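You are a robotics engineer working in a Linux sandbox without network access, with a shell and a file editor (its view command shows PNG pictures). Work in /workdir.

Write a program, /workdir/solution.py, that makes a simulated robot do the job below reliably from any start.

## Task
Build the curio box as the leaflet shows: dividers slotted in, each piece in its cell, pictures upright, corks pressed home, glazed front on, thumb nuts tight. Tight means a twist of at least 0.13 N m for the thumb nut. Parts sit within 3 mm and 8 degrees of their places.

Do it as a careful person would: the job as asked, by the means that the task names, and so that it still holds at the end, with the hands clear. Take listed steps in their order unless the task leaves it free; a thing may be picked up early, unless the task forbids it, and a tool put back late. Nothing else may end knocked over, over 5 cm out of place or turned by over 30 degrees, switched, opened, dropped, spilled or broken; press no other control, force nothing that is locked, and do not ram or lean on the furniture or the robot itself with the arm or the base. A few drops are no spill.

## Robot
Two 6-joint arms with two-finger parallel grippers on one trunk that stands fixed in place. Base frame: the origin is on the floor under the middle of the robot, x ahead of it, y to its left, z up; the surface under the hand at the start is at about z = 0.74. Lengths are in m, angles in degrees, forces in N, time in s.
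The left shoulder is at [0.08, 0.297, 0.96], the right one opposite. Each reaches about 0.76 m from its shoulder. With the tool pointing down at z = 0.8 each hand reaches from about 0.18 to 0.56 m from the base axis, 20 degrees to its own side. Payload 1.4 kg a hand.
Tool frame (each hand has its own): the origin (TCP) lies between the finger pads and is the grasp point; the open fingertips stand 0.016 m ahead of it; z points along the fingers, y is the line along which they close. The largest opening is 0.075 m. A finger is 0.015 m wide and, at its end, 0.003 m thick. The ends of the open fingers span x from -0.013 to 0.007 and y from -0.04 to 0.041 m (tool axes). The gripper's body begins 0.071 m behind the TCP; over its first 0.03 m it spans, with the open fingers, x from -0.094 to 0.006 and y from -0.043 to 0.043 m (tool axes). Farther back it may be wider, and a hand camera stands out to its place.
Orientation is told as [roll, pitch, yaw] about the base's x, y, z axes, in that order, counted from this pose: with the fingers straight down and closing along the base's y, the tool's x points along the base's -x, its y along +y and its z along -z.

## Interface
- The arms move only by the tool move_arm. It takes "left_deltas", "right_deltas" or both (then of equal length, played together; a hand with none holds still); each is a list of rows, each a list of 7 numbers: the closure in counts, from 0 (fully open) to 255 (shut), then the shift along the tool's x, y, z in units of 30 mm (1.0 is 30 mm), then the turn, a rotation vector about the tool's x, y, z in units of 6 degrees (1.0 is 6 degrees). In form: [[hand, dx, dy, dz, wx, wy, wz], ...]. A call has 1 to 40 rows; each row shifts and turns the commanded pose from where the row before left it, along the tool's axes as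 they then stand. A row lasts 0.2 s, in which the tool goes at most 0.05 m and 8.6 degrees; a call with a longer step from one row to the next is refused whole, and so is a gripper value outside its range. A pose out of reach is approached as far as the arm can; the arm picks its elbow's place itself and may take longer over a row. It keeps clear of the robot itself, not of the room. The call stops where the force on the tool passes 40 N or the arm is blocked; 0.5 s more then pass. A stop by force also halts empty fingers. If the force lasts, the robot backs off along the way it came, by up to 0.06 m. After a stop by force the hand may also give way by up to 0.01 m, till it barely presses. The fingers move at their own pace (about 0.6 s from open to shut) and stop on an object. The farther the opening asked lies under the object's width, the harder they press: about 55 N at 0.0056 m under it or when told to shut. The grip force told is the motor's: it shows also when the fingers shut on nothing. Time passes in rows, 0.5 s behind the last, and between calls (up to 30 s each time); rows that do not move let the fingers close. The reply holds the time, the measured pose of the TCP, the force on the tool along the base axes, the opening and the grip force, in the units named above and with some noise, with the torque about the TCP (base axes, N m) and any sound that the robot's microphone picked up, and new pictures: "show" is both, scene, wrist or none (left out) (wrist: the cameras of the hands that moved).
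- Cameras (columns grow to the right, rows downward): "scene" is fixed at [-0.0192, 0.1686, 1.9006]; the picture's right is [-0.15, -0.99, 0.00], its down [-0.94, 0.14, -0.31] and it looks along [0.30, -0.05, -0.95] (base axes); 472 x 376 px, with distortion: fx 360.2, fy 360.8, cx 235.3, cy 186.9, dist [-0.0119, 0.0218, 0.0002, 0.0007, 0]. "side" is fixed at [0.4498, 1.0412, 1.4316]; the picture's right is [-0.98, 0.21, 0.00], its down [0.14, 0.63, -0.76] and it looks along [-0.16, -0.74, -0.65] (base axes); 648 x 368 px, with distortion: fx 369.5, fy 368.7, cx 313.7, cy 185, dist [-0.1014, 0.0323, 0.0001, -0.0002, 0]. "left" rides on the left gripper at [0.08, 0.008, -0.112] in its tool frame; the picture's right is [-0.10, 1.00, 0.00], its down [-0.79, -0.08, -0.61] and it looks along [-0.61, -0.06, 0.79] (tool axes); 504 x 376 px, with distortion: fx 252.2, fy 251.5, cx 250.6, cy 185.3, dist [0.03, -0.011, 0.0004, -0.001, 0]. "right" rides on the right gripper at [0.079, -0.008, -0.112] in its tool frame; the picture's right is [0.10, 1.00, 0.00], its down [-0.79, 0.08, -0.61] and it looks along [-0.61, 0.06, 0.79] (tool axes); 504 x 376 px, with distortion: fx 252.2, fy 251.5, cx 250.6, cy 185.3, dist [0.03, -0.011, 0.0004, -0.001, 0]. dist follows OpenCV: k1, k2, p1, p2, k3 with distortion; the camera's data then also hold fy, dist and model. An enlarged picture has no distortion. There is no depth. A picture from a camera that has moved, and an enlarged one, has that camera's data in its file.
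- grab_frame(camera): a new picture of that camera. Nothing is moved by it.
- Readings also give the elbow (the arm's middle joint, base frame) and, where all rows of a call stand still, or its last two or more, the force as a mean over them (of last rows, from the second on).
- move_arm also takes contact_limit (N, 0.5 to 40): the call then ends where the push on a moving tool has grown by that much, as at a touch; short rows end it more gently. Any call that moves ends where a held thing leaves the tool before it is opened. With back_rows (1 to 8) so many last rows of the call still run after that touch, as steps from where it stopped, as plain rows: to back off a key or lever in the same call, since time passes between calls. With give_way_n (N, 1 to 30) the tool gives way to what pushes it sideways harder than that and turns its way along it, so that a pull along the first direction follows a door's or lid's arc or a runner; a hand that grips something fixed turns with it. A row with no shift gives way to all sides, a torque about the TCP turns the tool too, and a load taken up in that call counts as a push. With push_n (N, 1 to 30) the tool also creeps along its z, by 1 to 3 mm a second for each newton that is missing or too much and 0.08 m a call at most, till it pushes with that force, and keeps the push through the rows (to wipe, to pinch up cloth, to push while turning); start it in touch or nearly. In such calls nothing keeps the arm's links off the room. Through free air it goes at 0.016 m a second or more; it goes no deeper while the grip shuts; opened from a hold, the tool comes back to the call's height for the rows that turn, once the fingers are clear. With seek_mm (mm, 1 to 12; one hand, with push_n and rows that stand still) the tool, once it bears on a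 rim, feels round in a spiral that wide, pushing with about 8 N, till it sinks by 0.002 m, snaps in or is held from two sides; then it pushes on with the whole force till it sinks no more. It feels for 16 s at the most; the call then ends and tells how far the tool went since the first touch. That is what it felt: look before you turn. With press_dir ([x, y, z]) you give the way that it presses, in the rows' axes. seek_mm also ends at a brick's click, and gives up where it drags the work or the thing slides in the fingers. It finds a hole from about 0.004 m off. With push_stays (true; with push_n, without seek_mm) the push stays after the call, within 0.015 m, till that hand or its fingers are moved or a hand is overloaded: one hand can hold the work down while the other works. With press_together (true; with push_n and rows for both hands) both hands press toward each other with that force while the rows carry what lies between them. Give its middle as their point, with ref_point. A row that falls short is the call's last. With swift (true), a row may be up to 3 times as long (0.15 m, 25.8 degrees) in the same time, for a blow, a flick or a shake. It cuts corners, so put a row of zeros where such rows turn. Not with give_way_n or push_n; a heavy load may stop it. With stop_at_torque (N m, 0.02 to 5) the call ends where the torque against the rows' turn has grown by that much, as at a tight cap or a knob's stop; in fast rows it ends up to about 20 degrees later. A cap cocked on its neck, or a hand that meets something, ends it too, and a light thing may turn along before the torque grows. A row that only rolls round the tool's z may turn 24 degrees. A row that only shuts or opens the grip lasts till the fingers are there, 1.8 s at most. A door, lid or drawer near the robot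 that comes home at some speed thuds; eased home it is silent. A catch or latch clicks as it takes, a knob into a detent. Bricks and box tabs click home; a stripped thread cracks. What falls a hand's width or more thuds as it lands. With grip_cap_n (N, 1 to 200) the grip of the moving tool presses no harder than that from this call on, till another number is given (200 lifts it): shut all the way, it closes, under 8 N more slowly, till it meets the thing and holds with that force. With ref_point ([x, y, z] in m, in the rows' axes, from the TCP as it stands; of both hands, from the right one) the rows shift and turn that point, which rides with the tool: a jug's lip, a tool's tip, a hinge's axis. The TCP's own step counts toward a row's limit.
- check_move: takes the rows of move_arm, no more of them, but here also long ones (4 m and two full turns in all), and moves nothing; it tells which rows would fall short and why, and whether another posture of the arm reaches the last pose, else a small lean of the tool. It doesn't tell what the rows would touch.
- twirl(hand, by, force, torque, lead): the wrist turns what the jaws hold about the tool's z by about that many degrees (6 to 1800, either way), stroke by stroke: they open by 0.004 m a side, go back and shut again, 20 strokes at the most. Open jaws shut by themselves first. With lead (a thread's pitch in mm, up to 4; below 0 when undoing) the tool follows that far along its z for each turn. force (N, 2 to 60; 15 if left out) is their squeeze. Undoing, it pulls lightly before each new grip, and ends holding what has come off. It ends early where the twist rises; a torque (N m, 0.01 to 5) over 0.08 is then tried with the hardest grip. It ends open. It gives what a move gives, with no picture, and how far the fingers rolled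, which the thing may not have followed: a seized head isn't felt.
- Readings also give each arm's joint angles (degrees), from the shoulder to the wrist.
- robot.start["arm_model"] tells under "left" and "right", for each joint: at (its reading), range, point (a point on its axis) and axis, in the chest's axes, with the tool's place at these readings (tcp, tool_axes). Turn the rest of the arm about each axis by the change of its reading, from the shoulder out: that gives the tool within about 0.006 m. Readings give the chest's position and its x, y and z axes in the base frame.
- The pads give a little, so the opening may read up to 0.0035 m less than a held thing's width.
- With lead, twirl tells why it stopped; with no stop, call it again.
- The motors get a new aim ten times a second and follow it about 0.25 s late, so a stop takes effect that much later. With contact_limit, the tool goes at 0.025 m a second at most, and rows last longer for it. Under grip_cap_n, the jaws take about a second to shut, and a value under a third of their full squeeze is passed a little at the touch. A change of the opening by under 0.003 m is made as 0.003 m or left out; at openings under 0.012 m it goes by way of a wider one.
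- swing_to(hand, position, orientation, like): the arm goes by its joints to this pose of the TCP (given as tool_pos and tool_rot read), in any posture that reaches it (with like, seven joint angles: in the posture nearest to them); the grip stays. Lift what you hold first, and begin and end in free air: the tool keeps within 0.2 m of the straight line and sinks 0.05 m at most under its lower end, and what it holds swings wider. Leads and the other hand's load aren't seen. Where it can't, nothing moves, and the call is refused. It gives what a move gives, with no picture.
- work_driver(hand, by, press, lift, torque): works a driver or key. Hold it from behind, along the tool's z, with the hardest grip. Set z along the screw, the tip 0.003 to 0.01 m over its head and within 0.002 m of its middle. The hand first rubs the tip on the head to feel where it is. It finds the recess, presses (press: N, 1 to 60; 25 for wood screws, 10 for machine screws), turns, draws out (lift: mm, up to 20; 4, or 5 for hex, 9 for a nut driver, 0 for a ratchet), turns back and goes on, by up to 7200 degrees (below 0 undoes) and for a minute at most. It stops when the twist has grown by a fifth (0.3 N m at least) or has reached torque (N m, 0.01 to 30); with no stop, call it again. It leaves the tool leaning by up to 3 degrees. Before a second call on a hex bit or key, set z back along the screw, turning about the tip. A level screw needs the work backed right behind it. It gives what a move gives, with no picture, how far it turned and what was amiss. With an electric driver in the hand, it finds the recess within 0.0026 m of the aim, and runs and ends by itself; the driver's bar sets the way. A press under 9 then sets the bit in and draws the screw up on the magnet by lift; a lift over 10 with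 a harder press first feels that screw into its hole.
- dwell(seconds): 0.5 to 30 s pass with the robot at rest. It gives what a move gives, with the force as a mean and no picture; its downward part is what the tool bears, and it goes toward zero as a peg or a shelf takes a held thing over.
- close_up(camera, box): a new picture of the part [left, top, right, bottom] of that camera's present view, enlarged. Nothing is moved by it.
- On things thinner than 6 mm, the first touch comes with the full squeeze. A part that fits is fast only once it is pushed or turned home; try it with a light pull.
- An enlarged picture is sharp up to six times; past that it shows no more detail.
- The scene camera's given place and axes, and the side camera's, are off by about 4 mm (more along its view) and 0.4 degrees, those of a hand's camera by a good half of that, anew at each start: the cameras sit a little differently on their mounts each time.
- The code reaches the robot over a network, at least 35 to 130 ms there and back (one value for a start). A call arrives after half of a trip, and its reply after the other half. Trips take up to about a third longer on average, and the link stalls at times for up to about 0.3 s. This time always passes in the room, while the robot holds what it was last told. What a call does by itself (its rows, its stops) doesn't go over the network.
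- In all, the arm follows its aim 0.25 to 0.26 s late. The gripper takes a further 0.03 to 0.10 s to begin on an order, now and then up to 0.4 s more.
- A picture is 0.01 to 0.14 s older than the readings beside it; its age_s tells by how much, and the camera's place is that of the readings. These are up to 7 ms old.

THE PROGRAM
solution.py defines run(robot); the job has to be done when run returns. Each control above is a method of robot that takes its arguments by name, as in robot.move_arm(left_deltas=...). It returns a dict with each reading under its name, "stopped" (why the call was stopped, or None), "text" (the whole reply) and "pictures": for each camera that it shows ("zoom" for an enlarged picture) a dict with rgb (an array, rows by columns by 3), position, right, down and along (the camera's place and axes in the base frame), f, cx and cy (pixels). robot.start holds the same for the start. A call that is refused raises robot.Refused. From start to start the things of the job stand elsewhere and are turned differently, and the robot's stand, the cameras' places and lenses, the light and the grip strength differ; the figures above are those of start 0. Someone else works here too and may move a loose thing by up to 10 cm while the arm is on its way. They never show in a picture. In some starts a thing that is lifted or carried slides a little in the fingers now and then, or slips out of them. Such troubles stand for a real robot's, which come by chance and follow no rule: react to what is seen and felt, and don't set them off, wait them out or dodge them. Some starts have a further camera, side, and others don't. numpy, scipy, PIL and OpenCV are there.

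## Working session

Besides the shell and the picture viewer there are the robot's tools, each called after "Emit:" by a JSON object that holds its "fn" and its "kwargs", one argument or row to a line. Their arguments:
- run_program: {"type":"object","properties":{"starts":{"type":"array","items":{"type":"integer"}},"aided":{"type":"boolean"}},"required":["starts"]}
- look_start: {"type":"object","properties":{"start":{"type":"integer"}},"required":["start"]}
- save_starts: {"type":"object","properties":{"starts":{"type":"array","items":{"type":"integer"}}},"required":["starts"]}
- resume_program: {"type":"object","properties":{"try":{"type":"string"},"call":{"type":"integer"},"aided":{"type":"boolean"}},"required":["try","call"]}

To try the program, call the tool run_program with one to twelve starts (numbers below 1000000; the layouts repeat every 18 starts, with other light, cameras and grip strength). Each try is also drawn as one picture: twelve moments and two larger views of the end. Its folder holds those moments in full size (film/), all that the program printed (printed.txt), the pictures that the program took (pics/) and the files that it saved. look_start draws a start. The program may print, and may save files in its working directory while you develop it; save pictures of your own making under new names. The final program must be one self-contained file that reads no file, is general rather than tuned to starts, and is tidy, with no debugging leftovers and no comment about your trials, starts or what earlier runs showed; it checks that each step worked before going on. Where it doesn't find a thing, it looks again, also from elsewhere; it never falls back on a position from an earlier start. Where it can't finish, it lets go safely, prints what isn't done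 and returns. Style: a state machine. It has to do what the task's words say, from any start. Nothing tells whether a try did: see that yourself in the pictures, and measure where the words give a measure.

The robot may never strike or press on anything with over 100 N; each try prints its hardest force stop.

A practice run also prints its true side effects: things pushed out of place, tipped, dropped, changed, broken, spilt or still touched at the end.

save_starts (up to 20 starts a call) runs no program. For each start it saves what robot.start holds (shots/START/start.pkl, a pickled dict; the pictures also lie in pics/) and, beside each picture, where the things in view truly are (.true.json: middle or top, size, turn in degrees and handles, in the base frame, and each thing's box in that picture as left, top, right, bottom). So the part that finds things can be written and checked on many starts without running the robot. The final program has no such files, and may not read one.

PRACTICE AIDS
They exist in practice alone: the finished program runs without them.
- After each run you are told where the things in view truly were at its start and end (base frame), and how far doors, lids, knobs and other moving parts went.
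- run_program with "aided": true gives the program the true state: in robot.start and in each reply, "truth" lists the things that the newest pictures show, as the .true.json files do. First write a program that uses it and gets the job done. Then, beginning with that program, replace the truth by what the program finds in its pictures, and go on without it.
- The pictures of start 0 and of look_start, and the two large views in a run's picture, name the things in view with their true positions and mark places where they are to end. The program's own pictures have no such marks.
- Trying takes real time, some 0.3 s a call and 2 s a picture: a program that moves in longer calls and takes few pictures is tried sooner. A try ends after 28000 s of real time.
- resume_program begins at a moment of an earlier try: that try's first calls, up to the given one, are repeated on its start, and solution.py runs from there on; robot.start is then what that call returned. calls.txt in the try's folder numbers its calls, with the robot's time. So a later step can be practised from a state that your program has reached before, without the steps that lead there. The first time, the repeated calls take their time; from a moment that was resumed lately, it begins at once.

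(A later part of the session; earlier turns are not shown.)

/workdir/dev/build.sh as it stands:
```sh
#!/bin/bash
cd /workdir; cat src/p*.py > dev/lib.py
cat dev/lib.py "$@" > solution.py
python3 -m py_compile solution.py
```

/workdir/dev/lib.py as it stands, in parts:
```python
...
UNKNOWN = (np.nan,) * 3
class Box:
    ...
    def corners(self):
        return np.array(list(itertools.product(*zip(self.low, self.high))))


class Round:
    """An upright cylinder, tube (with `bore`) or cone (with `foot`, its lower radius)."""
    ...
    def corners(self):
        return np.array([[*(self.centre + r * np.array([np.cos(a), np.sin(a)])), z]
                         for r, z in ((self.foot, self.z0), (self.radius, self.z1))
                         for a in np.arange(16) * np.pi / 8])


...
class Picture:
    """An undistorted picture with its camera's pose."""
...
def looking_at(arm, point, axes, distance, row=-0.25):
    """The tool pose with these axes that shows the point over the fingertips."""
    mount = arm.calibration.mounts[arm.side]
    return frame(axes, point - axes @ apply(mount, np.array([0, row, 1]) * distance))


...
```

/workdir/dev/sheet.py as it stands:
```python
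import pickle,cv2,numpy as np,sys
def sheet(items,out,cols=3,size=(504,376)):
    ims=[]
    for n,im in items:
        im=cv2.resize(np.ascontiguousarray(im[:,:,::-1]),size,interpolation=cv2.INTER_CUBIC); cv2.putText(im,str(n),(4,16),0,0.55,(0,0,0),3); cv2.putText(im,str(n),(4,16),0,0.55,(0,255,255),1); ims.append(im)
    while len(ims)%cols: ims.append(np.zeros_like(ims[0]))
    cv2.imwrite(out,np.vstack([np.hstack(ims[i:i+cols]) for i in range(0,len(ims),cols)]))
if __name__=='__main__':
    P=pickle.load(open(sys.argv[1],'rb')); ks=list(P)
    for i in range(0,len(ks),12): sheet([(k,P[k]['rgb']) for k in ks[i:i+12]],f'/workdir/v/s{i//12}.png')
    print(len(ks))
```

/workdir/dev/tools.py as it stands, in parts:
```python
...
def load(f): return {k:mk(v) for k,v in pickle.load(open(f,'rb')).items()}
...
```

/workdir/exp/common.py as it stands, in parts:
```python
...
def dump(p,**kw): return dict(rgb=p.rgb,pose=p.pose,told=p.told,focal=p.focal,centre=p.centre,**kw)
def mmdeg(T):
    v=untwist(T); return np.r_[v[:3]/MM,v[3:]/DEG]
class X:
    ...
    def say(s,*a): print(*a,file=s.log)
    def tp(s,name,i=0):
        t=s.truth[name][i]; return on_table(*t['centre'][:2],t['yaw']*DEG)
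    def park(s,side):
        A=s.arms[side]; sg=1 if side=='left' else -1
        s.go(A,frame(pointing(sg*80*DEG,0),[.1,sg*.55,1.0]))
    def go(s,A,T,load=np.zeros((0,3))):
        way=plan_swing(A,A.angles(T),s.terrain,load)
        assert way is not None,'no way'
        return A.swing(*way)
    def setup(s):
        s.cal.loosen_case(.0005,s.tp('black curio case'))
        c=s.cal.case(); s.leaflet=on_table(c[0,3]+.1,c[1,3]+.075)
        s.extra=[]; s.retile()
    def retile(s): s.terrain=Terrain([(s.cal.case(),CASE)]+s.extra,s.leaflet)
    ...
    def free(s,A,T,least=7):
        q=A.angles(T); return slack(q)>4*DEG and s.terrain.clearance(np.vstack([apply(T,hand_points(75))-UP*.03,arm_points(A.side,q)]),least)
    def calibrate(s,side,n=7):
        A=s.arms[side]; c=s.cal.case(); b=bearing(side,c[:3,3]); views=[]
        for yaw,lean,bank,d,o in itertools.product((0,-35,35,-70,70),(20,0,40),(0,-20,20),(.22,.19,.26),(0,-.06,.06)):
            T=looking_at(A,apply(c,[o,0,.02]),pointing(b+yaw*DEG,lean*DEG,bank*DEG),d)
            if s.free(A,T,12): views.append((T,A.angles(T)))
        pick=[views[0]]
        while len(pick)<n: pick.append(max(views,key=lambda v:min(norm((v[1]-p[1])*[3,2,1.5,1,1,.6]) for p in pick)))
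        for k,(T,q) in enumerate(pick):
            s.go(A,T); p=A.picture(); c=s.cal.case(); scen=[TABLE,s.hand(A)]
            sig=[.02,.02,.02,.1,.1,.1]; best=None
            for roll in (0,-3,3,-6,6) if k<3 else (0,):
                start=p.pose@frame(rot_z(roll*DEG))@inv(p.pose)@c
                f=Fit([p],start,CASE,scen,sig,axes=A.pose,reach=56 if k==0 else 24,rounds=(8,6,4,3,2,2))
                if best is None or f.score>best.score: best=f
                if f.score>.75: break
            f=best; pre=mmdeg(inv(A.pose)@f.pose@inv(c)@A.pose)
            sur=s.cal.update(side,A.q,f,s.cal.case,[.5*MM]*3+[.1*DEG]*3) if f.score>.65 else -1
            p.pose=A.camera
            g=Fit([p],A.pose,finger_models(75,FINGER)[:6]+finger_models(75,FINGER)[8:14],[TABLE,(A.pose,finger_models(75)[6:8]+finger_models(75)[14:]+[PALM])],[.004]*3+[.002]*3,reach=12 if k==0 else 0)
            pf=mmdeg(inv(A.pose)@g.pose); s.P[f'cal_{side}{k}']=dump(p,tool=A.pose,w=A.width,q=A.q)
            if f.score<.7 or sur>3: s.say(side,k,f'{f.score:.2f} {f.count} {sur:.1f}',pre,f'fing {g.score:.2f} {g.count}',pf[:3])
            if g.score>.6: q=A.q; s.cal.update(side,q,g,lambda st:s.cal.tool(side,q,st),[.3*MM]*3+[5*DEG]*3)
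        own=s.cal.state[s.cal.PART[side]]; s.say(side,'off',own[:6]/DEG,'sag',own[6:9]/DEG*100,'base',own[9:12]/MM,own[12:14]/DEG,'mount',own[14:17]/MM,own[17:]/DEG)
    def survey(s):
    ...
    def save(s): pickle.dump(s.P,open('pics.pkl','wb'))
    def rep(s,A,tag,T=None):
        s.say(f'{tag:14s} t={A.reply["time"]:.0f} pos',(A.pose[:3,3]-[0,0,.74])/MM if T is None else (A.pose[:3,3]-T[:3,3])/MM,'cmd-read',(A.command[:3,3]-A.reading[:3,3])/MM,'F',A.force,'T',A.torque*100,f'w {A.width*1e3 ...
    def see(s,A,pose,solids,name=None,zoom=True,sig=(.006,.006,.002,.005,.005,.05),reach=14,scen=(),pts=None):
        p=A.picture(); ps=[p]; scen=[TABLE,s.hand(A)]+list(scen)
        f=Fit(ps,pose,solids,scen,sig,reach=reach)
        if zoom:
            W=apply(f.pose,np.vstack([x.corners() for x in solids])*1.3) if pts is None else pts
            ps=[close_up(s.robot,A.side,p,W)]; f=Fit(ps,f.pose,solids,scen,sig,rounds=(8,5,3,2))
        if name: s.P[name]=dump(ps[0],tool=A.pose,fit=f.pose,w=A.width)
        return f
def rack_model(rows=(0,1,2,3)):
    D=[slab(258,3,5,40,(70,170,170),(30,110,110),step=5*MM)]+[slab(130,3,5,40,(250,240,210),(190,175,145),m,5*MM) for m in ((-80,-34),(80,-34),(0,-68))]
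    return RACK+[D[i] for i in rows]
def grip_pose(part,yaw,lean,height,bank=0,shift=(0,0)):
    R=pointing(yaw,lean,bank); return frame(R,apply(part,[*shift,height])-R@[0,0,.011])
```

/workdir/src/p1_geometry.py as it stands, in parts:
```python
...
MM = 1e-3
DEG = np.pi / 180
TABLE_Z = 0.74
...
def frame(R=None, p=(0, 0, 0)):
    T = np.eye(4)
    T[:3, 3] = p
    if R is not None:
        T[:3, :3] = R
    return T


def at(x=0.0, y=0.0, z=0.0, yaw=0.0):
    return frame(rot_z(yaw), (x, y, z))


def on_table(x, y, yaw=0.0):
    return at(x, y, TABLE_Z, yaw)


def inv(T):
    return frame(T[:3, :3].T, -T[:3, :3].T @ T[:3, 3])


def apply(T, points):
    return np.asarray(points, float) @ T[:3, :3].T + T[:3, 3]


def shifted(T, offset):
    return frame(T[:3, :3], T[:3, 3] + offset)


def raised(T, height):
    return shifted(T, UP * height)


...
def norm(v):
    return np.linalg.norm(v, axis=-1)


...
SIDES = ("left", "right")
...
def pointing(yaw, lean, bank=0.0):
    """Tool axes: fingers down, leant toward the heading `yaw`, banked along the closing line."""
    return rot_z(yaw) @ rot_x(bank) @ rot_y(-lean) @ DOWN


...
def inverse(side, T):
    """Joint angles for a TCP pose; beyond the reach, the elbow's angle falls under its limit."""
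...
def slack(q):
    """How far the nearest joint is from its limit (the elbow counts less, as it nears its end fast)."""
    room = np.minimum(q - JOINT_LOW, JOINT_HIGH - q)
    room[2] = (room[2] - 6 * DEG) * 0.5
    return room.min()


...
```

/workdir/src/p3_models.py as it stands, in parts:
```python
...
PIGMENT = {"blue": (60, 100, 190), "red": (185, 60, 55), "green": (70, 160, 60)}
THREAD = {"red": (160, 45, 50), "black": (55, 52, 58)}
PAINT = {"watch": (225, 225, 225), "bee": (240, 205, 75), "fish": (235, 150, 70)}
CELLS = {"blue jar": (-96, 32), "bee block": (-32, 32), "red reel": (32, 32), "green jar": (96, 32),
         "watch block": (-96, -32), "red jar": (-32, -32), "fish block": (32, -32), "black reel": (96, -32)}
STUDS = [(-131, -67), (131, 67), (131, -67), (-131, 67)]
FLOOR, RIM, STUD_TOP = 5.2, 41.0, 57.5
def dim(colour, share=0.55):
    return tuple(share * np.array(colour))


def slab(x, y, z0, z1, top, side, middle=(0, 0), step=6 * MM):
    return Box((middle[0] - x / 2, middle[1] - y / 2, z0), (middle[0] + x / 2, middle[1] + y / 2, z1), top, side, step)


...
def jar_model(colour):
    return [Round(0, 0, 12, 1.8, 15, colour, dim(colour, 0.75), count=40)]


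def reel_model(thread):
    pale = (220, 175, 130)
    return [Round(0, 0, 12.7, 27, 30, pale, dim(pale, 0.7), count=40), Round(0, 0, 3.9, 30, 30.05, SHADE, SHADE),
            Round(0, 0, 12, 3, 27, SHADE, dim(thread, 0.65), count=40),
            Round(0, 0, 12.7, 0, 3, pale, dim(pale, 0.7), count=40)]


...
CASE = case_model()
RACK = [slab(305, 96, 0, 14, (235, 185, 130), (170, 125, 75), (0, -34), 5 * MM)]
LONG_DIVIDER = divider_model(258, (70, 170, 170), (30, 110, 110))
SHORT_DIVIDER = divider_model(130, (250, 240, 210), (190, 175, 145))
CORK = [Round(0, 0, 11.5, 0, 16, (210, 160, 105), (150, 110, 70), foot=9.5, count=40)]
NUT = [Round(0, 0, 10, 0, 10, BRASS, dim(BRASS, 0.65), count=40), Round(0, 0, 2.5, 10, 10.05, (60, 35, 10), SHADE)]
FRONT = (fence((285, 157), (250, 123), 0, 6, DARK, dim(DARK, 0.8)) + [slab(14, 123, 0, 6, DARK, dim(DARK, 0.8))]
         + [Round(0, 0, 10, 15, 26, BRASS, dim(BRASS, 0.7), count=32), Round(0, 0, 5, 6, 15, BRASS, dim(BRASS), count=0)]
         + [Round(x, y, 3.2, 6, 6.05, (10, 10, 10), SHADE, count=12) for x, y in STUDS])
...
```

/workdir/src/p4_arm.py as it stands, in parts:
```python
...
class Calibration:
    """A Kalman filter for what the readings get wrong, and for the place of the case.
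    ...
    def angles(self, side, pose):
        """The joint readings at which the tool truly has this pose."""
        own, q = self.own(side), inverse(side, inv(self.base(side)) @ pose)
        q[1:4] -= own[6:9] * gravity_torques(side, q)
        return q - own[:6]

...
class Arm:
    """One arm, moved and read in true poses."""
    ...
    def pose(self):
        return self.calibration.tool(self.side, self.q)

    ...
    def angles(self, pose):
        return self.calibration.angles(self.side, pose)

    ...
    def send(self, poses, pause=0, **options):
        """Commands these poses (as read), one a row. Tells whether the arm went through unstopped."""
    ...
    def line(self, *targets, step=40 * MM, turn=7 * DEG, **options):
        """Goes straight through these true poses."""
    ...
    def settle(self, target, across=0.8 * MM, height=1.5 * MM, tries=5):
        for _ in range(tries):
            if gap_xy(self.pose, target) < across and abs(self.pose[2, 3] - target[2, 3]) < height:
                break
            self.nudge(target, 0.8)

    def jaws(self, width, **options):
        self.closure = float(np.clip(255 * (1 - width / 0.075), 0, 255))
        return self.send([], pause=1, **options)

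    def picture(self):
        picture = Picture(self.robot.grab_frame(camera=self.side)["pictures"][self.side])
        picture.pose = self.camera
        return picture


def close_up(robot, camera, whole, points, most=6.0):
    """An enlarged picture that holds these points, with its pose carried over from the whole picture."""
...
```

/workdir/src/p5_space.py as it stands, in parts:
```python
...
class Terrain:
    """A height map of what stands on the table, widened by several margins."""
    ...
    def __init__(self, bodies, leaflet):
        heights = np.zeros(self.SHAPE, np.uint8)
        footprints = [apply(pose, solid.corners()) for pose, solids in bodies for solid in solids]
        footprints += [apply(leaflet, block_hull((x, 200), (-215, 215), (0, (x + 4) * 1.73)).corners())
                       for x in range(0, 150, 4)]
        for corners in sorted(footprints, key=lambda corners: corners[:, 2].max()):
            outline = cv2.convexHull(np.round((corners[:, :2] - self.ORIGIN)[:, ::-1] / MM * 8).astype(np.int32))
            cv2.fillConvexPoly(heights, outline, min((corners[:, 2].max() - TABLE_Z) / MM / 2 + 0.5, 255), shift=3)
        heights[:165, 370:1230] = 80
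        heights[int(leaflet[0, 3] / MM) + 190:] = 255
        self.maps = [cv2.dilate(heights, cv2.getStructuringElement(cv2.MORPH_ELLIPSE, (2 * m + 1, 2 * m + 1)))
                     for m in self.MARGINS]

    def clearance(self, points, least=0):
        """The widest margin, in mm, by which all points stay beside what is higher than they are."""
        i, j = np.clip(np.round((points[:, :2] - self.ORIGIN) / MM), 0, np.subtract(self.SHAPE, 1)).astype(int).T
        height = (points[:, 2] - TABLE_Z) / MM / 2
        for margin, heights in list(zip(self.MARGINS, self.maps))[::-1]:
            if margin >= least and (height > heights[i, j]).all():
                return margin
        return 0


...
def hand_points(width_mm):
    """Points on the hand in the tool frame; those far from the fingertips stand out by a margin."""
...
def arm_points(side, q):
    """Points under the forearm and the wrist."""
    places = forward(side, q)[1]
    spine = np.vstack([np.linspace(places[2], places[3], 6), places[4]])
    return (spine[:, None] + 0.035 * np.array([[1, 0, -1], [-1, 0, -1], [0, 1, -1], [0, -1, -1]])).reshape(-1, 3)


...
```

```bash
cd /workdir; cat $(ls -d runs/* | tail -1)/log.txt
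```

```text
right off [-0.4 -0.4  0.5  0.4 -0.8 -4.2] sag [ 1.8  3.6 47.1] base [ 5.8  2.8 -0.1] [-0.8 -0.3] mount [-0.7 -0.7  4.7] [-0.1  0.2  0.1]
rack 0.94750656167979 [ 2.5  2.6  0.8  0.5 -0.3  0.3]
press          t=43 pos [-0.6 -0.6  5. ] cmd-read [ 0.   0.4 -1.4] F [-0.6  0.3 -1.2] T [-2. -2. -1.] w 0.0 38.7 
press          t=44 pos [ 0.1 -1.1  4.1] cmd-read [-0.7  0.9 -2.5] F [1.  0.2 0.9] T [ 0.  3. -1.] w 0.0 38.2 
press          t=45 pos [ 0.2 -1.   2.8] cmd-read [-0.8  0.8 -3.2] F [0.2 0.1 0.7] T [-3.  6. -2.] w 0.0 38.4 
press          t=47 pos [ 0.4 -1.   1.6] cmd-read [-1.   0.7 -4. ] F [ 0.8 -1.2  2.2] T [-2.  5.  1.] w 0.0 38.3 
press          t=48 pos [ 0.4 -1.1  1.4] cmd-read [-1.   0.8 -5.8] F [0.  0.  2.8] T [-2.  1.  0.] w 0.0 38.2 
press          t=49 pos [ 0.4 -1.2  1.3] cmd-read [-1.   0.9 -7.7] F [0.9 0.3 3.9] T [-3.  7. -3.] w 0.0 38.8 
press          t=50 pos [ 0.4 -1.3  1.1] cmd-read [-1.   1.  -9.5] F [ 0.2 -0.1  5.5] T [-4.  5. -2.] w 0.0 38.6 
press          t=52 pos [ 0.6 -0.6  1. ] cmd-read [ -1.2   0.3 -11.4] F [-1.  -0.3  6.3] T [-2.  4.  0.] w 0.0 38.2 
press          t=53 pos [ 0.6 -0.3  0.9] cmd-read [ -1.2   0.  -13.3] F [-1.3  0.3  6.8] T [ 1. 11.  7.] w 0.0 38.3 
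push rack      t=61 pos [ 0.8 -0.3 -1.4] cmd-read [ 1.3  1.7 -0.2] F [-1.1 -0.5  0.3] T [1. 1. 0.] w 0.0 38.3 
push rack      t=63 pos [ 5.1  0.2 -0.5] cmd-read [-0.   1.2 -1.1] F [-1.1  0.5  0.9] T [ 2. -5.  3.] w 0.0 38.8 
push rack      t=64 pos [ 5.9  0.2 -0.1] cmd-read [ 2.2  1.2 -1.5] F [-1.   0.   0.8] T [ 0. -4. -1.] w 0.0 38.5 
push rack      t=65 pos [ 6.1  0.  -0.1] cmd-read [ 5.   1.4 -1.5] F [-2.6 -0.3  2.1] T [ 3. -7.  3.] w 0.0 39.1 
push rack      t=66 pos [ 6.4 -0.1  0.1] cmd-read [ 7.8  1.6 -1.6] F [-2.1 -0.4  2.5] T [ 1. -8. -3.] w 0.0 39.0 
push rack      t=68 pos [ 6.5 -0.   0.1] cmd-read [10.7  1.5 -1.6] F [-3.8 -0.4  3.6] T [ 0. -6. -2.] w 0.0 38.1 
push rack      t=69 pos [ 6.7 -0.3  0.2] cmd-read [13.5  1.8 -1.6] F [-5.1  0.   3.8] T [-1. -8. -3.] w 0.0 39.2 
push rack      t=70 pos [ 6.9 -0.2  0.3] cmd-read [16.4  1.7 -1.7] F [-4.7  0.3  3.7] T [-5. -8. -3.] w 0.0 38.5 
push rack      t=71 pos [ 7.1 -0.1  0.5] cmd-read [19.2  1.6 -1.8] F [-6.3  0.   5.7] T [-1. -4. -4.] w 0.0 38.4 
rack 0.9530026109660574 [ 2.3  2.3  0.6  0.5 -0.2  0.4]
push case      t=82 pos [-0.4  0.9  0.2] cmd-read [-2.6  2.7 -3.3] F [-1.3 -1.4  1.4] T [ 8. -2.  0.] w 0.0 40.9 
push case      t=83 pos [-0.6  1.2  0.1] cmd-read [-2.4  5.4 -3.2] F [-1.4 -3.   2.6] T [9. 0. 5.] w 0.0 41.3 
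push case      t=84 pos [-0.8  1.4  0.4] cmd-read [-2.2  8.2 -3.4] F [-0.8 -2.8  2.9] T [11. -4.  2.] w 0.0 41.1 
push case      t=86 pos [-1.   1.8  0.3] cmd-read [-2.  10.8 -3.3] F [-1.8 -3.3  2.9] T [15. -6.  2.] w 0.0 40.9 
push case      t=87 pos [-1.2  2.   0.4] cmd-read [-1.8 13.6 -3.4] F [-1.3 -5.1  2.8] T [13. -8. -1.] w 0.0 40.8 
push case      t=88 pos [-1.3  2.   0.6] cmd-read [-1.7 16.5 -3.6] F [-1.7 -5.2  4.1] T [ 14. -10.  -1.] w 0.0 41.4 
push case      t=89 pos [-1.3  2.2  0.8] cmd-read [-1.6 19.3 -3.7] F [-1.8 -5.7  3.8] T [15. -7. -1.] w 0.0 41.2 
push case      t=90 pos [-1.1  2.3  0.8] cmd-read [-1.8 22.2 -3.7] F [-1.4 -6.2  4.4] T [13. -4. -2.] w 0.0 41.4 
push case      t=92 pos [-1.2  2.5  0.8] cmd-read [-1.7 25.  -3.7] F [-2.5 -7.2  6.2] T [19. -6. -1.] w 0.0 41.2 
```

```bash
cd /workdir; cat > exp/e4.py <<'E'
def run(robot):
    x=X(robot); x.setup()
    try:
        x.park('left'); x.park('right'); x.survey(); x.calibrate('right'); A=x.arms['right']
        L=x.tp('long divider'); x.extra=[(L,rack_model())]; x.retile()
        def rack(rows=(0,1,2,3)):
            for lean in (15,25,35,45,55):
                T=looking_at(A,apply(L,[0,-.04,.02]),pointing(0,lean*DEG),.22)
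                if x.free(A,T): break
            x.go(A,T); f=x.see(A,L,rack_model(rows),zoom=False,sig=[.01,.01,.005,.01,.01,.05],reach=20); x.say('rack',f.score,mmdeg(inv(L)@f.pose)); return f.pose
        K=rack()
        for lean in (20,30,40,50):
            T=grip_pose(K,0,lean*DEG,.004+.008,shift=(.0,-.082-.014))
            if slack(A.angles(shifted(T,[.06,0,0])))>0: break
        A.jaws(0); x.go(A,raised(T,.05)); A.line(T); A.settle(T)
        for k in range(4): A.send([shifted(A.command,[.015,0,-.003])],pause=2); x.rep(A,'push rack',T)
        A.line(T,raised(T,.06)); A.jaws(.075); K=rack()
        best=None
        for bank in range(0,50,2):
            for yaw,lean in itertools.product((90,-90),(0,10,20)):
                R=K[:3,:3]@pointing((yaw+90)*DEG,lean*DEG,bank*DEG*np.sign(yaw)*-1*-1); 
                if R[0,2]<0 and bank: R=K[:3,:3]@pointing((yaw+90)*DEG,lean*DEG,-bank*DEG*np.sign(yaw))
                T=frame(R,apply(K,[0,0,.040-.004])-R@[0,0,.011])
                if min(slack(A.angles(T)),slack(A.angles(raised(T,.05))))>2*DEG: best=best or (T,yaw,lean,bank)
        T=best[0]; x.say(best[1:],A.angles(T)/DEG)
        A.jaws(.024); x.go(A,raised(T,.04)); A.line(raised(T,.02)); A.settle(raised(T,.02)); x.P['a']=dump(A.picture()); A.line(T); A.settle(T); x.rep(A,'at',T)
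        A.jaws(0,grip_cap_n=10); x.rep(A,'shut',T); A.send([],pause=3); x.rep(A,'shut',T); x.P['b']=dump(A.picture())
        for k in range(8): A.send([shifted(A.command,[.0005,0,.005])],pause=2); x.rep(A,'lift',T)
        x.P['c']=dump(A.picture(),tool=A.pose); side=Picture(robot.grab_frame(camera='side')['pictures']['side']); x.P['d']=dump(close_up(robot,'side',side,[A.pose[:3,3]],5))
        A.jaws(0,grip_cap_n=200); x.rep(A,'firm',T); x.P['e']=dump(A.picture(),tool=A.pose); x.P['f']=dump(close_up(robot,'side',side,[A.pose[:3,3]],5))
    finally: x.save()
E
dev/build.sh exp/common.py exp/e4.py
```

```text
(no output)
```

Emit:
{"fn": "run_program", "kwargs": {
  "starts": [4],
  "aided": true
}}

```text
start 4: the program ran to its end; ended at 71 s after 77 calls; force stops 1, the hardest at 40 N; side effects: none; picture: runs/012_start4/film.png
truly, at the start (base frame, m): black curio case middle [0.522, 0.135, 0.769], turned -89.0 degrees; long divider middle [0.713, -0.172, 0.762], turned -83.0 degrees; short divider middle [0.669, -0.097, 0.762], turned -83.0 degrees; short divider middle [0.689, -0.256, 0.762], turned -83.0 degrees; short divider middle [0.645, -0.181, 0.762], turned -83.0 degrees; red pigment jar middle [0.411, 0.155, 0.751], turned 84.0 degrees; blue pigment jar middle [0.357, -0.145, 0.751], turned 59.0 degrees; green pigment jar middle [0.551, -0.33, 0.751], turned -77.0 degrees; red cotton reel middle [0.403, -0.264, 0.755], turned -17.0 degrees; black cotton reel middle [0.538, -0.231, 0.755], turned -163.0 degrees; fish picture block middle [0.496, -0.063, 0.753], turned -65.0 degrees; bee picture block middle [0.786, -0.138, 0.753], turned 161.0 degrees; watch picture block middle [0.494, -0.153, 0.753], turned 55.0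 degrees; glazed front middle [0.478, 0.522, 0.753], turned -91.0 degrees; cork stopper middle [0.559, -0.185, 0.748], turned -151.0 degrees; cork stopper middle [0.4, -0.059, 0.748], turned 110.0 degrees
truly, at the end (base frame, m): black curio case middle [0.522, 0.135, 0.769], turned -89.0 degrees; long divider middle [0.751, -0.171, 0.763], turned -84.0 degrees; short divider middle [0.707, -0.094, 0.762], turned -84.0 degrees; short divider middle [0.724, -0.254, 0.762], turned -84.0 degrees; short divider middle [0.684, -0.177, 0.763], turned -84.0 degrees; red pigment jar middle [0.411, 0.155, 0.751], turned 84.0 degrees; blue pigment jar middle [0.357, -0.145, 0.751], turned 59.0 degrees; green pigment jar middle [0.551, -0.33, 0.751], turned -77.0 degrees; red cotton reel middle [0.403, -0.264, 0.755], turned -17.0 degrees; black cotton reel middle [0.538, -0.231, 0.755], turned -163.0 degrees; fish picture block middle [0.496, -0.063, 0.753], turned -65.0 degrees; bee picture block middle [0.786, -0.138, 0.753], turned 161.0 degrees; watch picture block middle [0.494, -0.153, 0.753], turned 55.0 degrees; glazed front middle [0.478, 0.522, 0.753], turned -91.0 degrees; cork stopper middle [0.559, -0.185, 0.748], turned -151.0 degrees; cork stopper middle [0.4, -0.059, 0.748], turned 110.0 degrees
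```

```bash
cd /workdir; cat $(ls -d runs/* | tail -1)/log.txt
```

```text
right 1 0.28 512 -1.0 [-2.6  3.5 -8.   1.9 -2.7 -5.7] fing 1.00 99 [-0.2 -0.   0.4]
right off [-1.   0.4 -1.2  6.7 -1.1 -0.6] sag [ 4.9 -2.1 24.3] base [16.8 -0.3 -7.6] [ 0.8 -0.3] mount [-0.3  0.1 -0. ] [0.1 0.2 0.1]
rack 0.9110512129380054 [ 3.2 -2.5 -4.6 -0.4  0.2 -0.2]
push rack      t=39 pos [ 6.9 -0.8 -4. ] cmd-read [ 8.2 -1.   0.1] F [-4.9 -0.7  1.1] T [ 0. -3. -1.] w 0.0 38.2 
push rack      t=40 pos [16.8  0.1 -4. ] cmd-read [12.8 -2.1 -2.6] F [-4.6 -0.1  3.4] T [-1. -2. -4.] w 0.0 38.9 
push rack      t=41 pos [34.5  1.2 -4.3] cmd-read [ 9.8 -3.4 -6. ] F [-8.  -1.   2.5] T [-2. -8. -2.] w 0.0 38.1 
push rack      t=42 pos [47.6  2.4 -1. ] cmd-read [ 11.1  -5.  -12.4] F [-11.4  -3.1   2. ] T [ 0. -3. -2.] w 0.0 38.8 
rack 0.21772151898734177 [ 7.1 -4.1 17.7  0.6  0.  -0.9]
(90, 20, 28) [ 10.6  69.5  40.4  34.3 -16.6 -86.5]
at             t=58 pos [1.5 0.7 5.2] cmd-read [-0.3 -1.7 -2.9] F [1.3 0.7 0.3] T [0. 0. 5.] w 23.8 0.2 
shut           t=60 pos [-0.4  0.   0.9] cmd-read [ 1.4 -0.9  1.7] F [-4.  -0.5 -0.3] T [ 2. -3.  2.] w 0.0 0.0 
shut           t=61 pos [-0.3  0.   1.2] cmd-read [ 1.3 -0.9  1.4] F [-2.8  0.   0. ] T [ 2. -2.  0.] w 0.0 0.1 
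lift           t=62 pos [ 3.4  0.1 13.2] cmd-read [-1.8 -1.2 -6. ] F [-3.9 -1.4  1.4] T [ 2. -4. -6.] w 0.0 0.1 
lift           t=63 pos [ 2.7  0.1 16.3] cmd-read [-0.7 -1.2 -4. ] F [-3.3  0.2 -0.2] T [ 1. -4.  2.] w 0.0 0.1 
lift           t=64 pos [ 3.7  0.3 21.8] cmd-read [-1.2 -1.5 -4.5] F [-3.7 -0.7  0. ] T [-1.  0. -1.] w 0.0 0.1 
lift           t=66 pos [ 2.6 -0.4 23.4] cmd-read [ 0.2 -0.8 -1. ] F [-3.3 -0.1 -0.8] T [ 1. -6. -6.] w 0.0 0.0 
lift           t=67 pos [ 4.1 -0.5 32.3] cmd-read [-0.8 -0.9 -5.1] F [-5.8 -0.5  0.2] T [-1. -2. -3.] w 0.0 0.2 
lift           t=68 pos [ 3.4 -0.2 33.7] cmd-read [ 0.3 -1.2 -1.3] F [-7.5 -1.1 -0.1] T [ 3. -2.  0.] w 0.0 0.1 
lift           t=69 pos [-5.8 -1.8 29.5] cmd-read [9.5 0.5 8.8] F [-21.4  -2.6  -3.1] T [ 1. -1.  1.] w 0.0 0.1 
lift           t=70 pos [-22.6  -4.   -9.5] cmd-read [0. 0. 0.] F [ 6.4  2.1 -1.4] T [-4.  7. -4.] w 0.0 0.0 stopped in row 2 (right hand): the force on the tool passed its limit at 40 N (the readings are from after the stop); the commanded pose is now the measured one
firm           t=71 pos [-17.4  -3.3  -1.4] cmd-read [-5.  -0.8 -8.7] F [10.3  0.5 -1.2] T [-1.  3.  3.] w 0.0 0.1 
```

```bash
cd /workdir; tail -22 runs/012_start4/calls.txt | cut -c1-260 | head -14; cd dev; python3 - <<'E'
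from tools import *
P=load('../runs/012_start4/pics.pkl')
print(inverse('right',P['c'].tool)/DEG)
sheet([(k,P[k].rgb) for k in 'abd'],'../v/s0.png',3,(440,330))
E
```

```text
56 54.9 s move_arm
57 55.7 s move_arm
58 56.4 s move_arm
59 57.2 s move_arm
60 57.9 s move_arm
61 59.7 s move_arm
62 60.9 s move_arm
63 60.9 s grab_frame
64 62.1 s move_arm
65 63.3 s move_arm
66 64.4 s move_arm
67 65.6 s move_arm
68 66.7 s move_arm
69 67.9 s move_arm
[  9.2  83.3  11.   63.8 -18.7 -87.1]
```

View /workdir/v/s0.png

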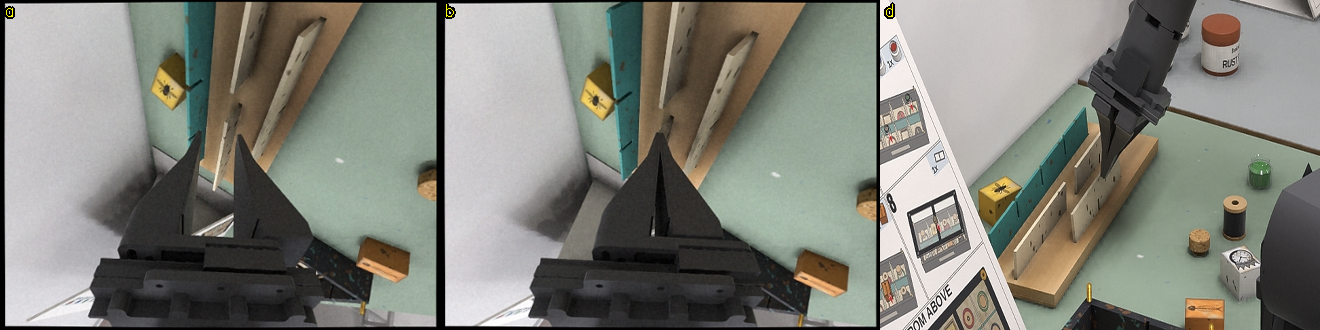

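```bash
cd /workdir; python3 - <<'E'
s=open('exp/e4.py').read()
a=s.index("        for lean in (20,30,40,50):"); b=s.index("        best=None")
s=s[:a]+s[b:]
s=s.replace(">2*DEG",">5*DEG").replace("(0,10,20)","(0,10)").replace("A.send([shifted(A.command,[.0005,0,.005])],pause=2); x.rep(A,'lift',T)","A.send([shifted(A.command,[.0005,0,.005])],pause=2); x.rep(A,f'lift {A.q[2]/DEG:.0f}',T)").replace("range(8)","range(7)")
s=s.replace("A.jaws(0,grip_cap_n=200)","A.jaws(0,grip_cap_n=40)")
open('exp/e4.py','w').write(s)
s=open('exp/common.py').read()
s=s.replace("""s.say(f'{tag:14s} t={A.reply["time"]:.0f} pos',""","""s.say(tag,""").replace(""",'cmd-read',""",""",'c',""").replace("""'T',A.torque*100,""","").replace("A.reply['stopped'] or '')","(A.reply['stopped'] or '')[:90])")
s=s.replace("reach=56 if k==0 else 24","reach=56 if k<2 else 30")
open('exp/common.py','w').write(s)
E
dev/build.sh exp/common.py exp/e4.py
```

```text
(no output)
```

Emit:
{"fn": "run_program", "kwargs": {
  "starts": [4],
  "aided": true
}}

```text
start 4: the program ran to its end; ended at 61 s after 65 calls; force stops 0; side effects: curio long is still touched; picture: runs/013_start4/film.png
truly, at the start (base frame, m): black curio case middle [0.522, 0.135, 0.769], turned -89.0 degrees; long divider middle [0.713, -0.172, 0.762], turned -83.0 degrees; short divider middle [0.669, -0.097, 0.762], turned -83.0 degrees; short divider middle [0.689, -0.256, 0.762], turned -83.0 degrees; short divider middle [0.645, -0.181, 0.762], turned -83.0 degrees; red pigment jar middle [0.411, 0.155, 0.751], turned 84.0 degrees; blue pigment jar middle [0.357, -0.145, 0.751], turned 59.0 degrees; green pigment jar middle [0.551, -0.33, 0.751], turned -77.0 degrees; red cotton reel middle [0.403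, -0.264, 0.755], turned -17.0 degrees; black cotton reel middle [0.538, -0.231, 0.755], turned -163.0 degrees; fish picture block middle [0.496, -0.063, 0.753], turned -65.0 degrees; bee picture block middle [0.786, -0.138, 0.753], turned 161.0 degrees; watch picture block middle [0.494, -0.153, 0.753], turned 55.0 degrees; glazed front middle [0.478, 0.522, 0.753], turned -91.0 degrees; cork stopper middle [0.559, -0.185, 0.748], turned -151.0 degrees; cork stopper middle [0.4, -0.059, 0.748], turned 110.0 degrees
truly, at the end (base frame, m): black curio case middle [0.522, 0.135, 0.769], turned -89.0 degrees; long divider middle [0.703, -0.176, 0.785], turned -80.0 degrees; short divider middle [0.669, -0.096, 0.763], turned -82.0 degrees; short divider middle [0.69, -0.255, 0.763], turned -82.0 degrees; short divider middle [0.645, -0.18, 0.763], turned -83.0 degrees; red pigment jar middle [0.411, 0.155, 0.751], turned 84.0 degrees; blue pigment jar middle [0.357, -0.145, 0.751], turned 59.0 degrees; green pigment jar middle [0.551, -0.33, 0.751], turned -77.0 degrees; red cotton reel middle [0.403, -0.264, 0.755], turned -17.0 degrees; black cotton reel middle [0.538, -0.231, 0.755], turned -163.0 degrees; fish picture block middle [0.496, -0.063, 0.753], turned -65.0 degrees; bee picture block middle [0.786, -0.138, 0.753], turned 161.0 degrees; watch picture block middle [0.494, -0.153, 0.753], turned 55.0 degrees; glazed front middle [0.478, 0.522, 0.753], turned -91.0 degrees; cork stopper middle [0.559, -0.185, 0.748], turned -151.0 degrees; cork stopper middle [0.4, -0.059, 0.748], turned 110.0 degrees
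```

```bash
cd /workdir; R=$(ls -d runs/* | tail -1); cat $R/log.txt; cd dev; python3 - <<E
from tools import *
P=load('../$R/pics.pkl')
sheet([(k,P[k].rgb) for k in 'bcd'],'../v/s0.png',3,(440,330))
E
```

```text
right 1 0.47 328 -1.0 [  6.8 -11.4  10.7   0.4   3.2  -0.8] fing 0.79 99 [-0.1 -0.   0.3]
right off [-1.   0.4 -0.9  6.1 -1.1 -0.6] sag [ 5.  -1.5 24.2] base [17.  -0.8 -4.4] [ 0.7 -0.2] mount [-0.3 -0.1  0.1] [0.1 0.2 0.1]
rack 0.9159891598915989 [ 3.5 -0.6 -2.5 -0.1  0.1 -0.2]
(90, 10, 30) [ 14.1  71.9  41.1  30.3  -5.3 -84.2]
at [1.1 0.3 2.6] c [-0.4  0.2 -3.9] F [-3.5 -1.5 -0.7] w 24.1 0.1 
shut [ 0.2 -0.2  3.6] c [ 0.4  0.7 -4.7] F [2.7 0.8 1. ] w 4.4 12.5 
shut [ 0.  -0.2  3.5] c [ 0.5  0.7 -4.6] F [1.4 0.3 1.7] w 4.4 12.1 
lift 39 [-0.5 -0.7  4.3] c [ 1.5  1.2 -0.4] F [-4.3 -0.7 -1.2] w 4.4 12.1 
lift 38 [-1.1 -0.6  7.5] c [2.6 1.1 1.5] F [-3.3 -1.7 -1.2] w 4.1 11.0 
lift 37 [-2.6 -0.8 11.9] c [4.4 1.2 2.3] F [-4.4 -0.7 -1.8] w 3.7 8.7 
lift 36 [-1.8 -0.8 13.9] c [4.1 1.2 5.4] F [ 2.   0.2 -2.1] w 3.7 9.0 
lift 36 [-3.3 -1.9 19.2] c [6.  2.2 5.2] F [-3.7 -0.8 -0.3] w 3.4 6.9 
lift 35 [-0.8 -2.6 23.2] c [4.1 2.9 6. ] F [-3.9 -0.7 -0.3] w 3.7 8.8 
lift 33 [ 0.1 -3.4 28. ] c [3.7 3.7 6.1] F [-2.5 -0.7 -1.9] w 3.7 8.0 
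firm [-4.6 -3.5 28.2] c [8.1 3.7 6.4] F [-4.1 -1.7 -0.9] w 2.0 50.9 
```

View /workdir/v/s0.png

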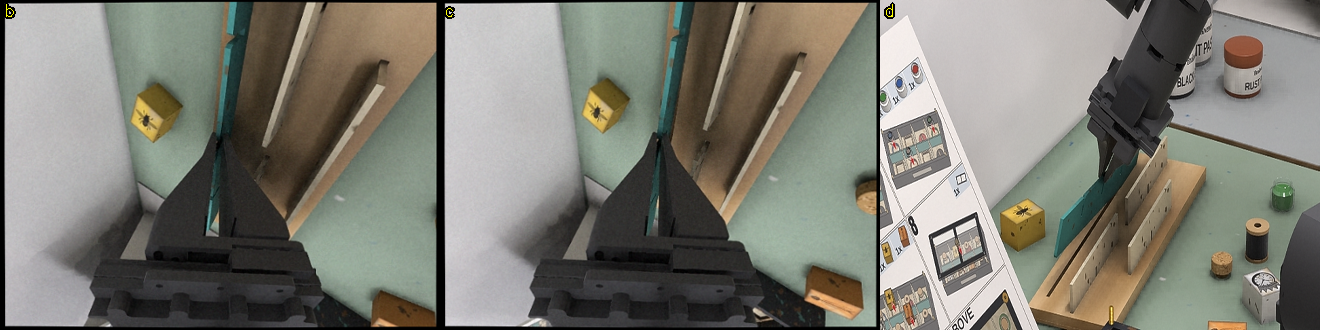

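```bash
cd /workdir; python3 - <<'E'
s=open('src/p5_space.py').read()
s=s.replace("min((corners[:, 2].max() - TABLE_Z) / MM / 2 + 0.5, 255)","min((corners[:, 2].max() - TABLE_Z) / MM, 255)").replace("heights[:165, 370:1230] = 80","heights[:165, 360:1240] = 123").replace("height = (points[:, 2] - TABLE_Z) / MM / 2","height = np.minimum((points[:, 2] - TABLE_Z) / MM, 255)")
open('src/p5_space.py','w').write(s)
E
cat > src/p6_parts.py <<'E'


# ---------------------------------------------------------------------------------------------
# The parts, and ways to grip and move them

HOVER = 45 * MM
ROUND = np.arange(24) * 15 * DEG
LEANS = np.array([20, 10, 30, 0, 40, -10, 48, -20]) * DEG


class Part:
    """One piece of the kit. `goal` is its pose in the case, `entry` the height at which it meets its seat."""

    def __init__(self, name, solids, goal, entry, tips, widths, turns, bulk=None):
        self.name, self.kind, self.solids = name, name.split()[-1], solids
        self.bulk = bulk or solids
        self.goal, self.entry, self.tips = at(*np.array(goal[:3]) * MM, *goal[3:]), entry * MM, tips * MM
        self.widths, self.turns = np.array(widths) * MM, turns
        self.points = np.vstack([solid.corners() for solid in self.bulk])
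        self.pose, self.placed = None, False

    def width(self, grip):
        return np.abs(grip[:2, 1]) ** 2 @ self.widths / (norm(grip[:2, 1]) ** 2)

    def grips(self):
        """Tool poses in the part's frame, each with how little it is liked."""
        yaws = np.arange(4) * np.pi / 2 if self.kind == "block" else [0.0]
        shifts = [0.0]
        if self.kind == "divider":
            shifts = np.array([0, -0.25, 0.25, -0.5, 0.5, -0.72, 0.72]) * self.points[:, 0].max()
        for yaw, lean, shift in itertools.product(yaws, LEANS, shifts):
            yield (((lean - 15 * DEG) / (25 * DEG)) ** 2 + (shift / 0.03) ** 2 + (np.cos(yaw) > 0.5) * 0.3 * (len(yaws) > 1),
                   grip_at(yaw, lean, self.tips, shift))


def grip_at(yaw, lean, tips, shift=0.0, bank=0.0):
    """The tool over a point on the x axis, with the lowest corner of its fingertips at the height `tips`."""
    axes = pointing(yaw, lean, bank)
    height = tips + 5 * MM * np.cos(lean) + 6 * MM * abs(np.sin(lean))
    return frame(axes, np.array([shift, 0, height]) - axes[:, 2] * 11 * MM)


def kit():
    """The parts in the leaflet's order."""
    both = np.array([0, np.pi])
    parts = [Part("long divider", LONG_DIVIDER, (0, 0, FLOOR), RIM, 22, (3, 3), both)]
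    parts += [Part("short divider", SHORT_DIVIDER, (x, 0, FLOOR, np.pi / 2), RIM, 22, (3, 3), both) for x in (-64, 64, 0)]
    parts += [Part(f"{name} jar", jar_model(colour), (*CELLS[f"{name} jar"], FLOOR), 10, 8.5, (28, 28), ROUND, JAR_BULK)
              for name, colour in PIGMENT.items()]
    parts += [Part("cork", CORK, (*CELLS[f"{name} jar"], 20), 28.2, 8, (22, 22), ROUND) for name in PIGMENT]
    parts += [Part(f"{name} reel", reel_model(colour), (*CELLS[f"{name} reel"], FLOOR), 26.5, 14, (25, 25), ROUND)
              for name, colour in THREAD.items()]
    parts += [Part(f"{name} block", [slab(30, 40, 0, 26, colour, dim(colour, 0.65), step=2 * MM)],
                   (*CELLS[f"{name} block"], FLOOR), 10, 11, (30, 40), [0.0]) for name, colour in PAINT.items()]
    parts += [Part("front", FRONT, (0, 0, RIM), STUD_TOP, 11, (20, 20), both)]
    parts += [Part("thumb nut", NUT, (x, y, RIM + 6), STUD_TOP, 2, (20, 20), ROUND) for x, y in STUDS]
    return parts


def strain(arm, pose, opening, terrain):
    """How awkward it is to come down to this tool pose with this opening; infinite where it can't be done."""
    q = arm.angles(pose)
    room = slack(q)
    room = min(room, slack(arm.angles(raised(pose, HOVER)))) if room > 3 * DEG else room
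    if room < 3 * DEG:
        return np.inf
    points = np.vstack([apply(pose, hand_points(int(opening / MM))), arm_points(arm.side, q)])
    clearance = terrain.clearance(points)
    return 15 * DEG / room + 5 / clearance + 0.3 * q[5] ** 2 if clearance else np.inf


def easiest(arm, poses, opening, terrain):
    return min(((strain(arm, pose, opening, terrain), pose) for pose in poses), key=lambda option: option[0])
E
python3 - <<'E'
s=open('/workdir/src/p3_models.py').read()
s=s.replace("CORK = [","JAR_BULK = [Round(0, 0, 14, 0, 18, UNKNOWN, UNKNOWN), Round(0, 0, 11.5, 18, 23, UNKNOWN, UNKNOWN)]\nCORK = [")
open('/workdir/src/p3_models.py','w').write(s)
E
dev/build.sh exp/common.py exp/e4.py; cd dev; cat >> tools.py <<'E'
def truths(s):
    T={}
    for cam in ('scene','side','left','right'):
        j=json.load(open(f'/workdir/shots/{s}/pics/000_{cam}.true.json'))
        for t in (j if isinstance(j,list) else j['things']):
            L=T.setdefault(t['name'],[])
            if not any(u['centre']==t['centre'] for u in L): L.append(t)
    return T
NAMES={'jar':'{} pigment jar','reel':'{} cotton reel','block':'{} picture block'}
def tname(p): return NAMES[p.kind].format(p.name.split()[0]) if p.kind in NAMES else {'cork':'cork stopper','front':'glazed front'}.get(p.name,p.name)
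class FakeRobot:
    def __init__(s,st): s.start=pickle.load(open(f'/workdir/shots/{st}/start.pkl','rb'))
LEAF=[(103,55),(114,124),(100,45),(137,61),(106,109),(102,50),(102,73),(116,62),(100,40),(122,60),(118,85),(106,79),(100,78),(100,41),(102,52),(133,50),(108,73),(112,118)]
E
cat > t21.py <<'E'
from tools import *
for st in range(18):
    T=truths(st); cal=Calibration(); rb=FakeRobot(st); arms=[Arm(rb,k,cal) for k in SIDES]
    tp=lambda t:on_table(*t['centre'][:2],t['yaw']*DEG); C=tp(T['black curio case'][0]); leaf=on_table(C[0,3]+LEAF[st][0]*MM,C[1,3]+LEAF[st][1]*MM)
    K=tp(T['long divider'][0]); parts=kit(); T['short divider'].sort(key=lambda t:t['centre'][0])
    for p in parts:
        L=T.get(tname(p),[])
        if L: p.pose=raised(tp(L.pop(0)),5*MM*(p.kind=='divider'))
    out=[]
    for p in parts:
        if p.pose is None: p.pose=C@p.goal; continue
        ter=Terrain([(C,CASE),(K,RACK)]+[(o.pose,o.bulk) for o in parts if o is not p and o.pose is not None and not(o.kind=='nut' and p.kind!='nut') and not (p.kind=='cork' and o.kind=='cork')],leaf)
        best=(np.inf,'-'); pk='';pl=''
        for A in arms:
            a=b=np.inf
            for c,G in p.grips():
                w=p.width(G)
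                c1=easiest(A,[p.pose@at(yaw=t)@G for t in p.turns],w+.014,ter)[0]; c2=easiest(A,[C@p.goal@at(yaw=t)@G for t in p.turns],w+.007,ter)[0]
                a=min(a,c1); b=min(b,c2); best=min(best,(c+c1+c2,A.side[0].upper()))
            pk+=A.side[0]*bool(a<np.inf); pl+=A.side[0]*bool(b<np.inf)
        out.append(f'{p.name[0]}{p.kind[0]}:'+(f'{best[1]}{best[0]:.0f}' if best[0]<np.inf else f'[{pk}>{pl}]'))
        p.pose=C@p.goal
    print(st,' '.join(out))
E
time python3 t21.py
```

```text
0 ld:R4 sd:L5 sd:L4 sd:[lr>l] bj:L3 rj:[lr>lr] gj:R4 cc:L5 cc:L6 rr:L5 br:R3 wb:L4 bb:[lr>l] fb:L3 ff:L3
1 ld:[>lr] sd:[>lr] sd:[>lr] sd:[>lr] bj:L3 rj:R3 gj:R3 cc:R4 cc:R4 rr:R3 br:R2 wb:R6 bb:R5 fb:[lr>lr] ff:L4
2 ld:R4 sd:R8 sd:R4 sd:R5 bj:[r>l] rj:L3 gj:R5 cc:L4 cc:R4 rr:L2 br:L3 wb:[r>l] bb:[r>l] fb:R4 ff:L3
3 ld:[>lr] sd:R7 sd:[>lr] sd:[>lr] bj:L4 rj:R3 gj:R3 cc:L3 cc:L3 rr:R3 br:R2 wb:R10 bb:[r>lr] fb:[r>lr] ff:L3
4 ld:[>lr] sd:[>l] sd:[>lr] sd:[>lr] bj:L3 rj:L3 gj:R8 cc:[r>l] cc:L3 rr:L5 br:R3 wb:[lr>l] bb:[>l] fb:R5 ff:L3
5 ld:[>lr] sd:[r>lr] sd:[>lr] sd:[>lr] bj:L3 rj:R6 gj:[>lr] cc:L3 cc:R4 rr:L4 br:R3 wb:[r>l] bb:[r>l] fb:[lr>lr] ff:L3
6 ld:R4 sd:L5 sd:L4 sd:R7 bj:L4 rj:L3 gj:L3 cc:L5 cc:R4 rr:L3 br:L3 wb:[lr>l] bb:L3 fb:[lr>l] ff:L3
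7 ld:[>lr] sd:[r>l] sd:[>lr] sd:[>l] bj:L3 rj:L3 gj:L3 cc:[r>l] cc:L4 rr:L4 br:L3 wb:[r>l] bb:[lr>l] fb:[lr>l] ff:L3
8 ld:[>lr] sd:R6 sd:R4 sd:R5 bj:L3 rj:L3 gj:R8 cc:L3 cc:R4 rr:L3 br:R2 wb:[r>l] bb:L5 fb:[r>lr] ff:L3
9 ld:[>lr] sd:[>lr] sd:[>lr] sd:[>lr] bj:[lr>l] rj:R4 gj:R3 cc:R4 cc:R3 rr:R4 br:R2 wb:R9 bb:R7 fb:R3 ff:L3
10 ld:R3 sd:R5 sd:R4 sd:R4 bj:R5 rj:L3 gj:L3 cc:R3 cc:R4 rr:R5 br:R5 wb:[lr>l] bb:R6 fb:R8 ff:L3
11 ld:R4 sd:R7 sd:R4 sd:R5 bj:[r>l] rj:L4 gj:L3 cc:R4 cc:R4 rr:L3 br:R2 wb:[lr>l] bb:[lr>lr] fb:L3 ff:L3
12 ld:[>lr] sd:[>l] sd:[>lr] sd:[>lr] bj:L3 rj:R9 gj:L4 cc:L4 cc:L3 rr:R5 br:R3 wb:[r>l] bb:[>l] fb:L3 ff:L3
13 ld:R3 sd:R4 sd:R5 sd:R4 bj:[lr>lr] rj:L5 gj:[r>lr] cc:L4 cc:L4 rr:L3 br:R4 wb:R5 bb:[r>lr] fb:L3 ff:L3
14 ld:[>lr] sd:R4 sd:R5 sd:R5 bj:R3 rj:L3 gj:R4 cc:L3 cc:L4 rr:R3 br:L5 wb:[r>lr] bb:R4 fb:R6 ff:L3
15 ld:[>lr] sd:R7 sd:R4 sd:R5 bj:R6 rj:R4 gj:R3 cc:R4 cc:R4 rr:R4 br:R2 wb:L5 bb:[r>lr] fb:[lr>lr] ff:L3
16 ld:[>lr] sd:R6 sd:[>lr] sd:[>lr] bj:[>lr] rj:R3 gj:R3 cc:R3 cc:L3 rr:R3 br:R2 wb:R5 bb:[>lr] fb:R3 ff:L3
17 ld:[>lr] sd:[r>lr] sd:[>lr] sd:[>lr] bj:L3 rj:L3 gj:L3 cc:L4 cc:L4 rr:L4 br:R2 wb:[>l] bb:[r>l] fb:[r>lr] ff:L3
real	0m41.049s
user	0m40.923s
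sys	0m0.197s
```

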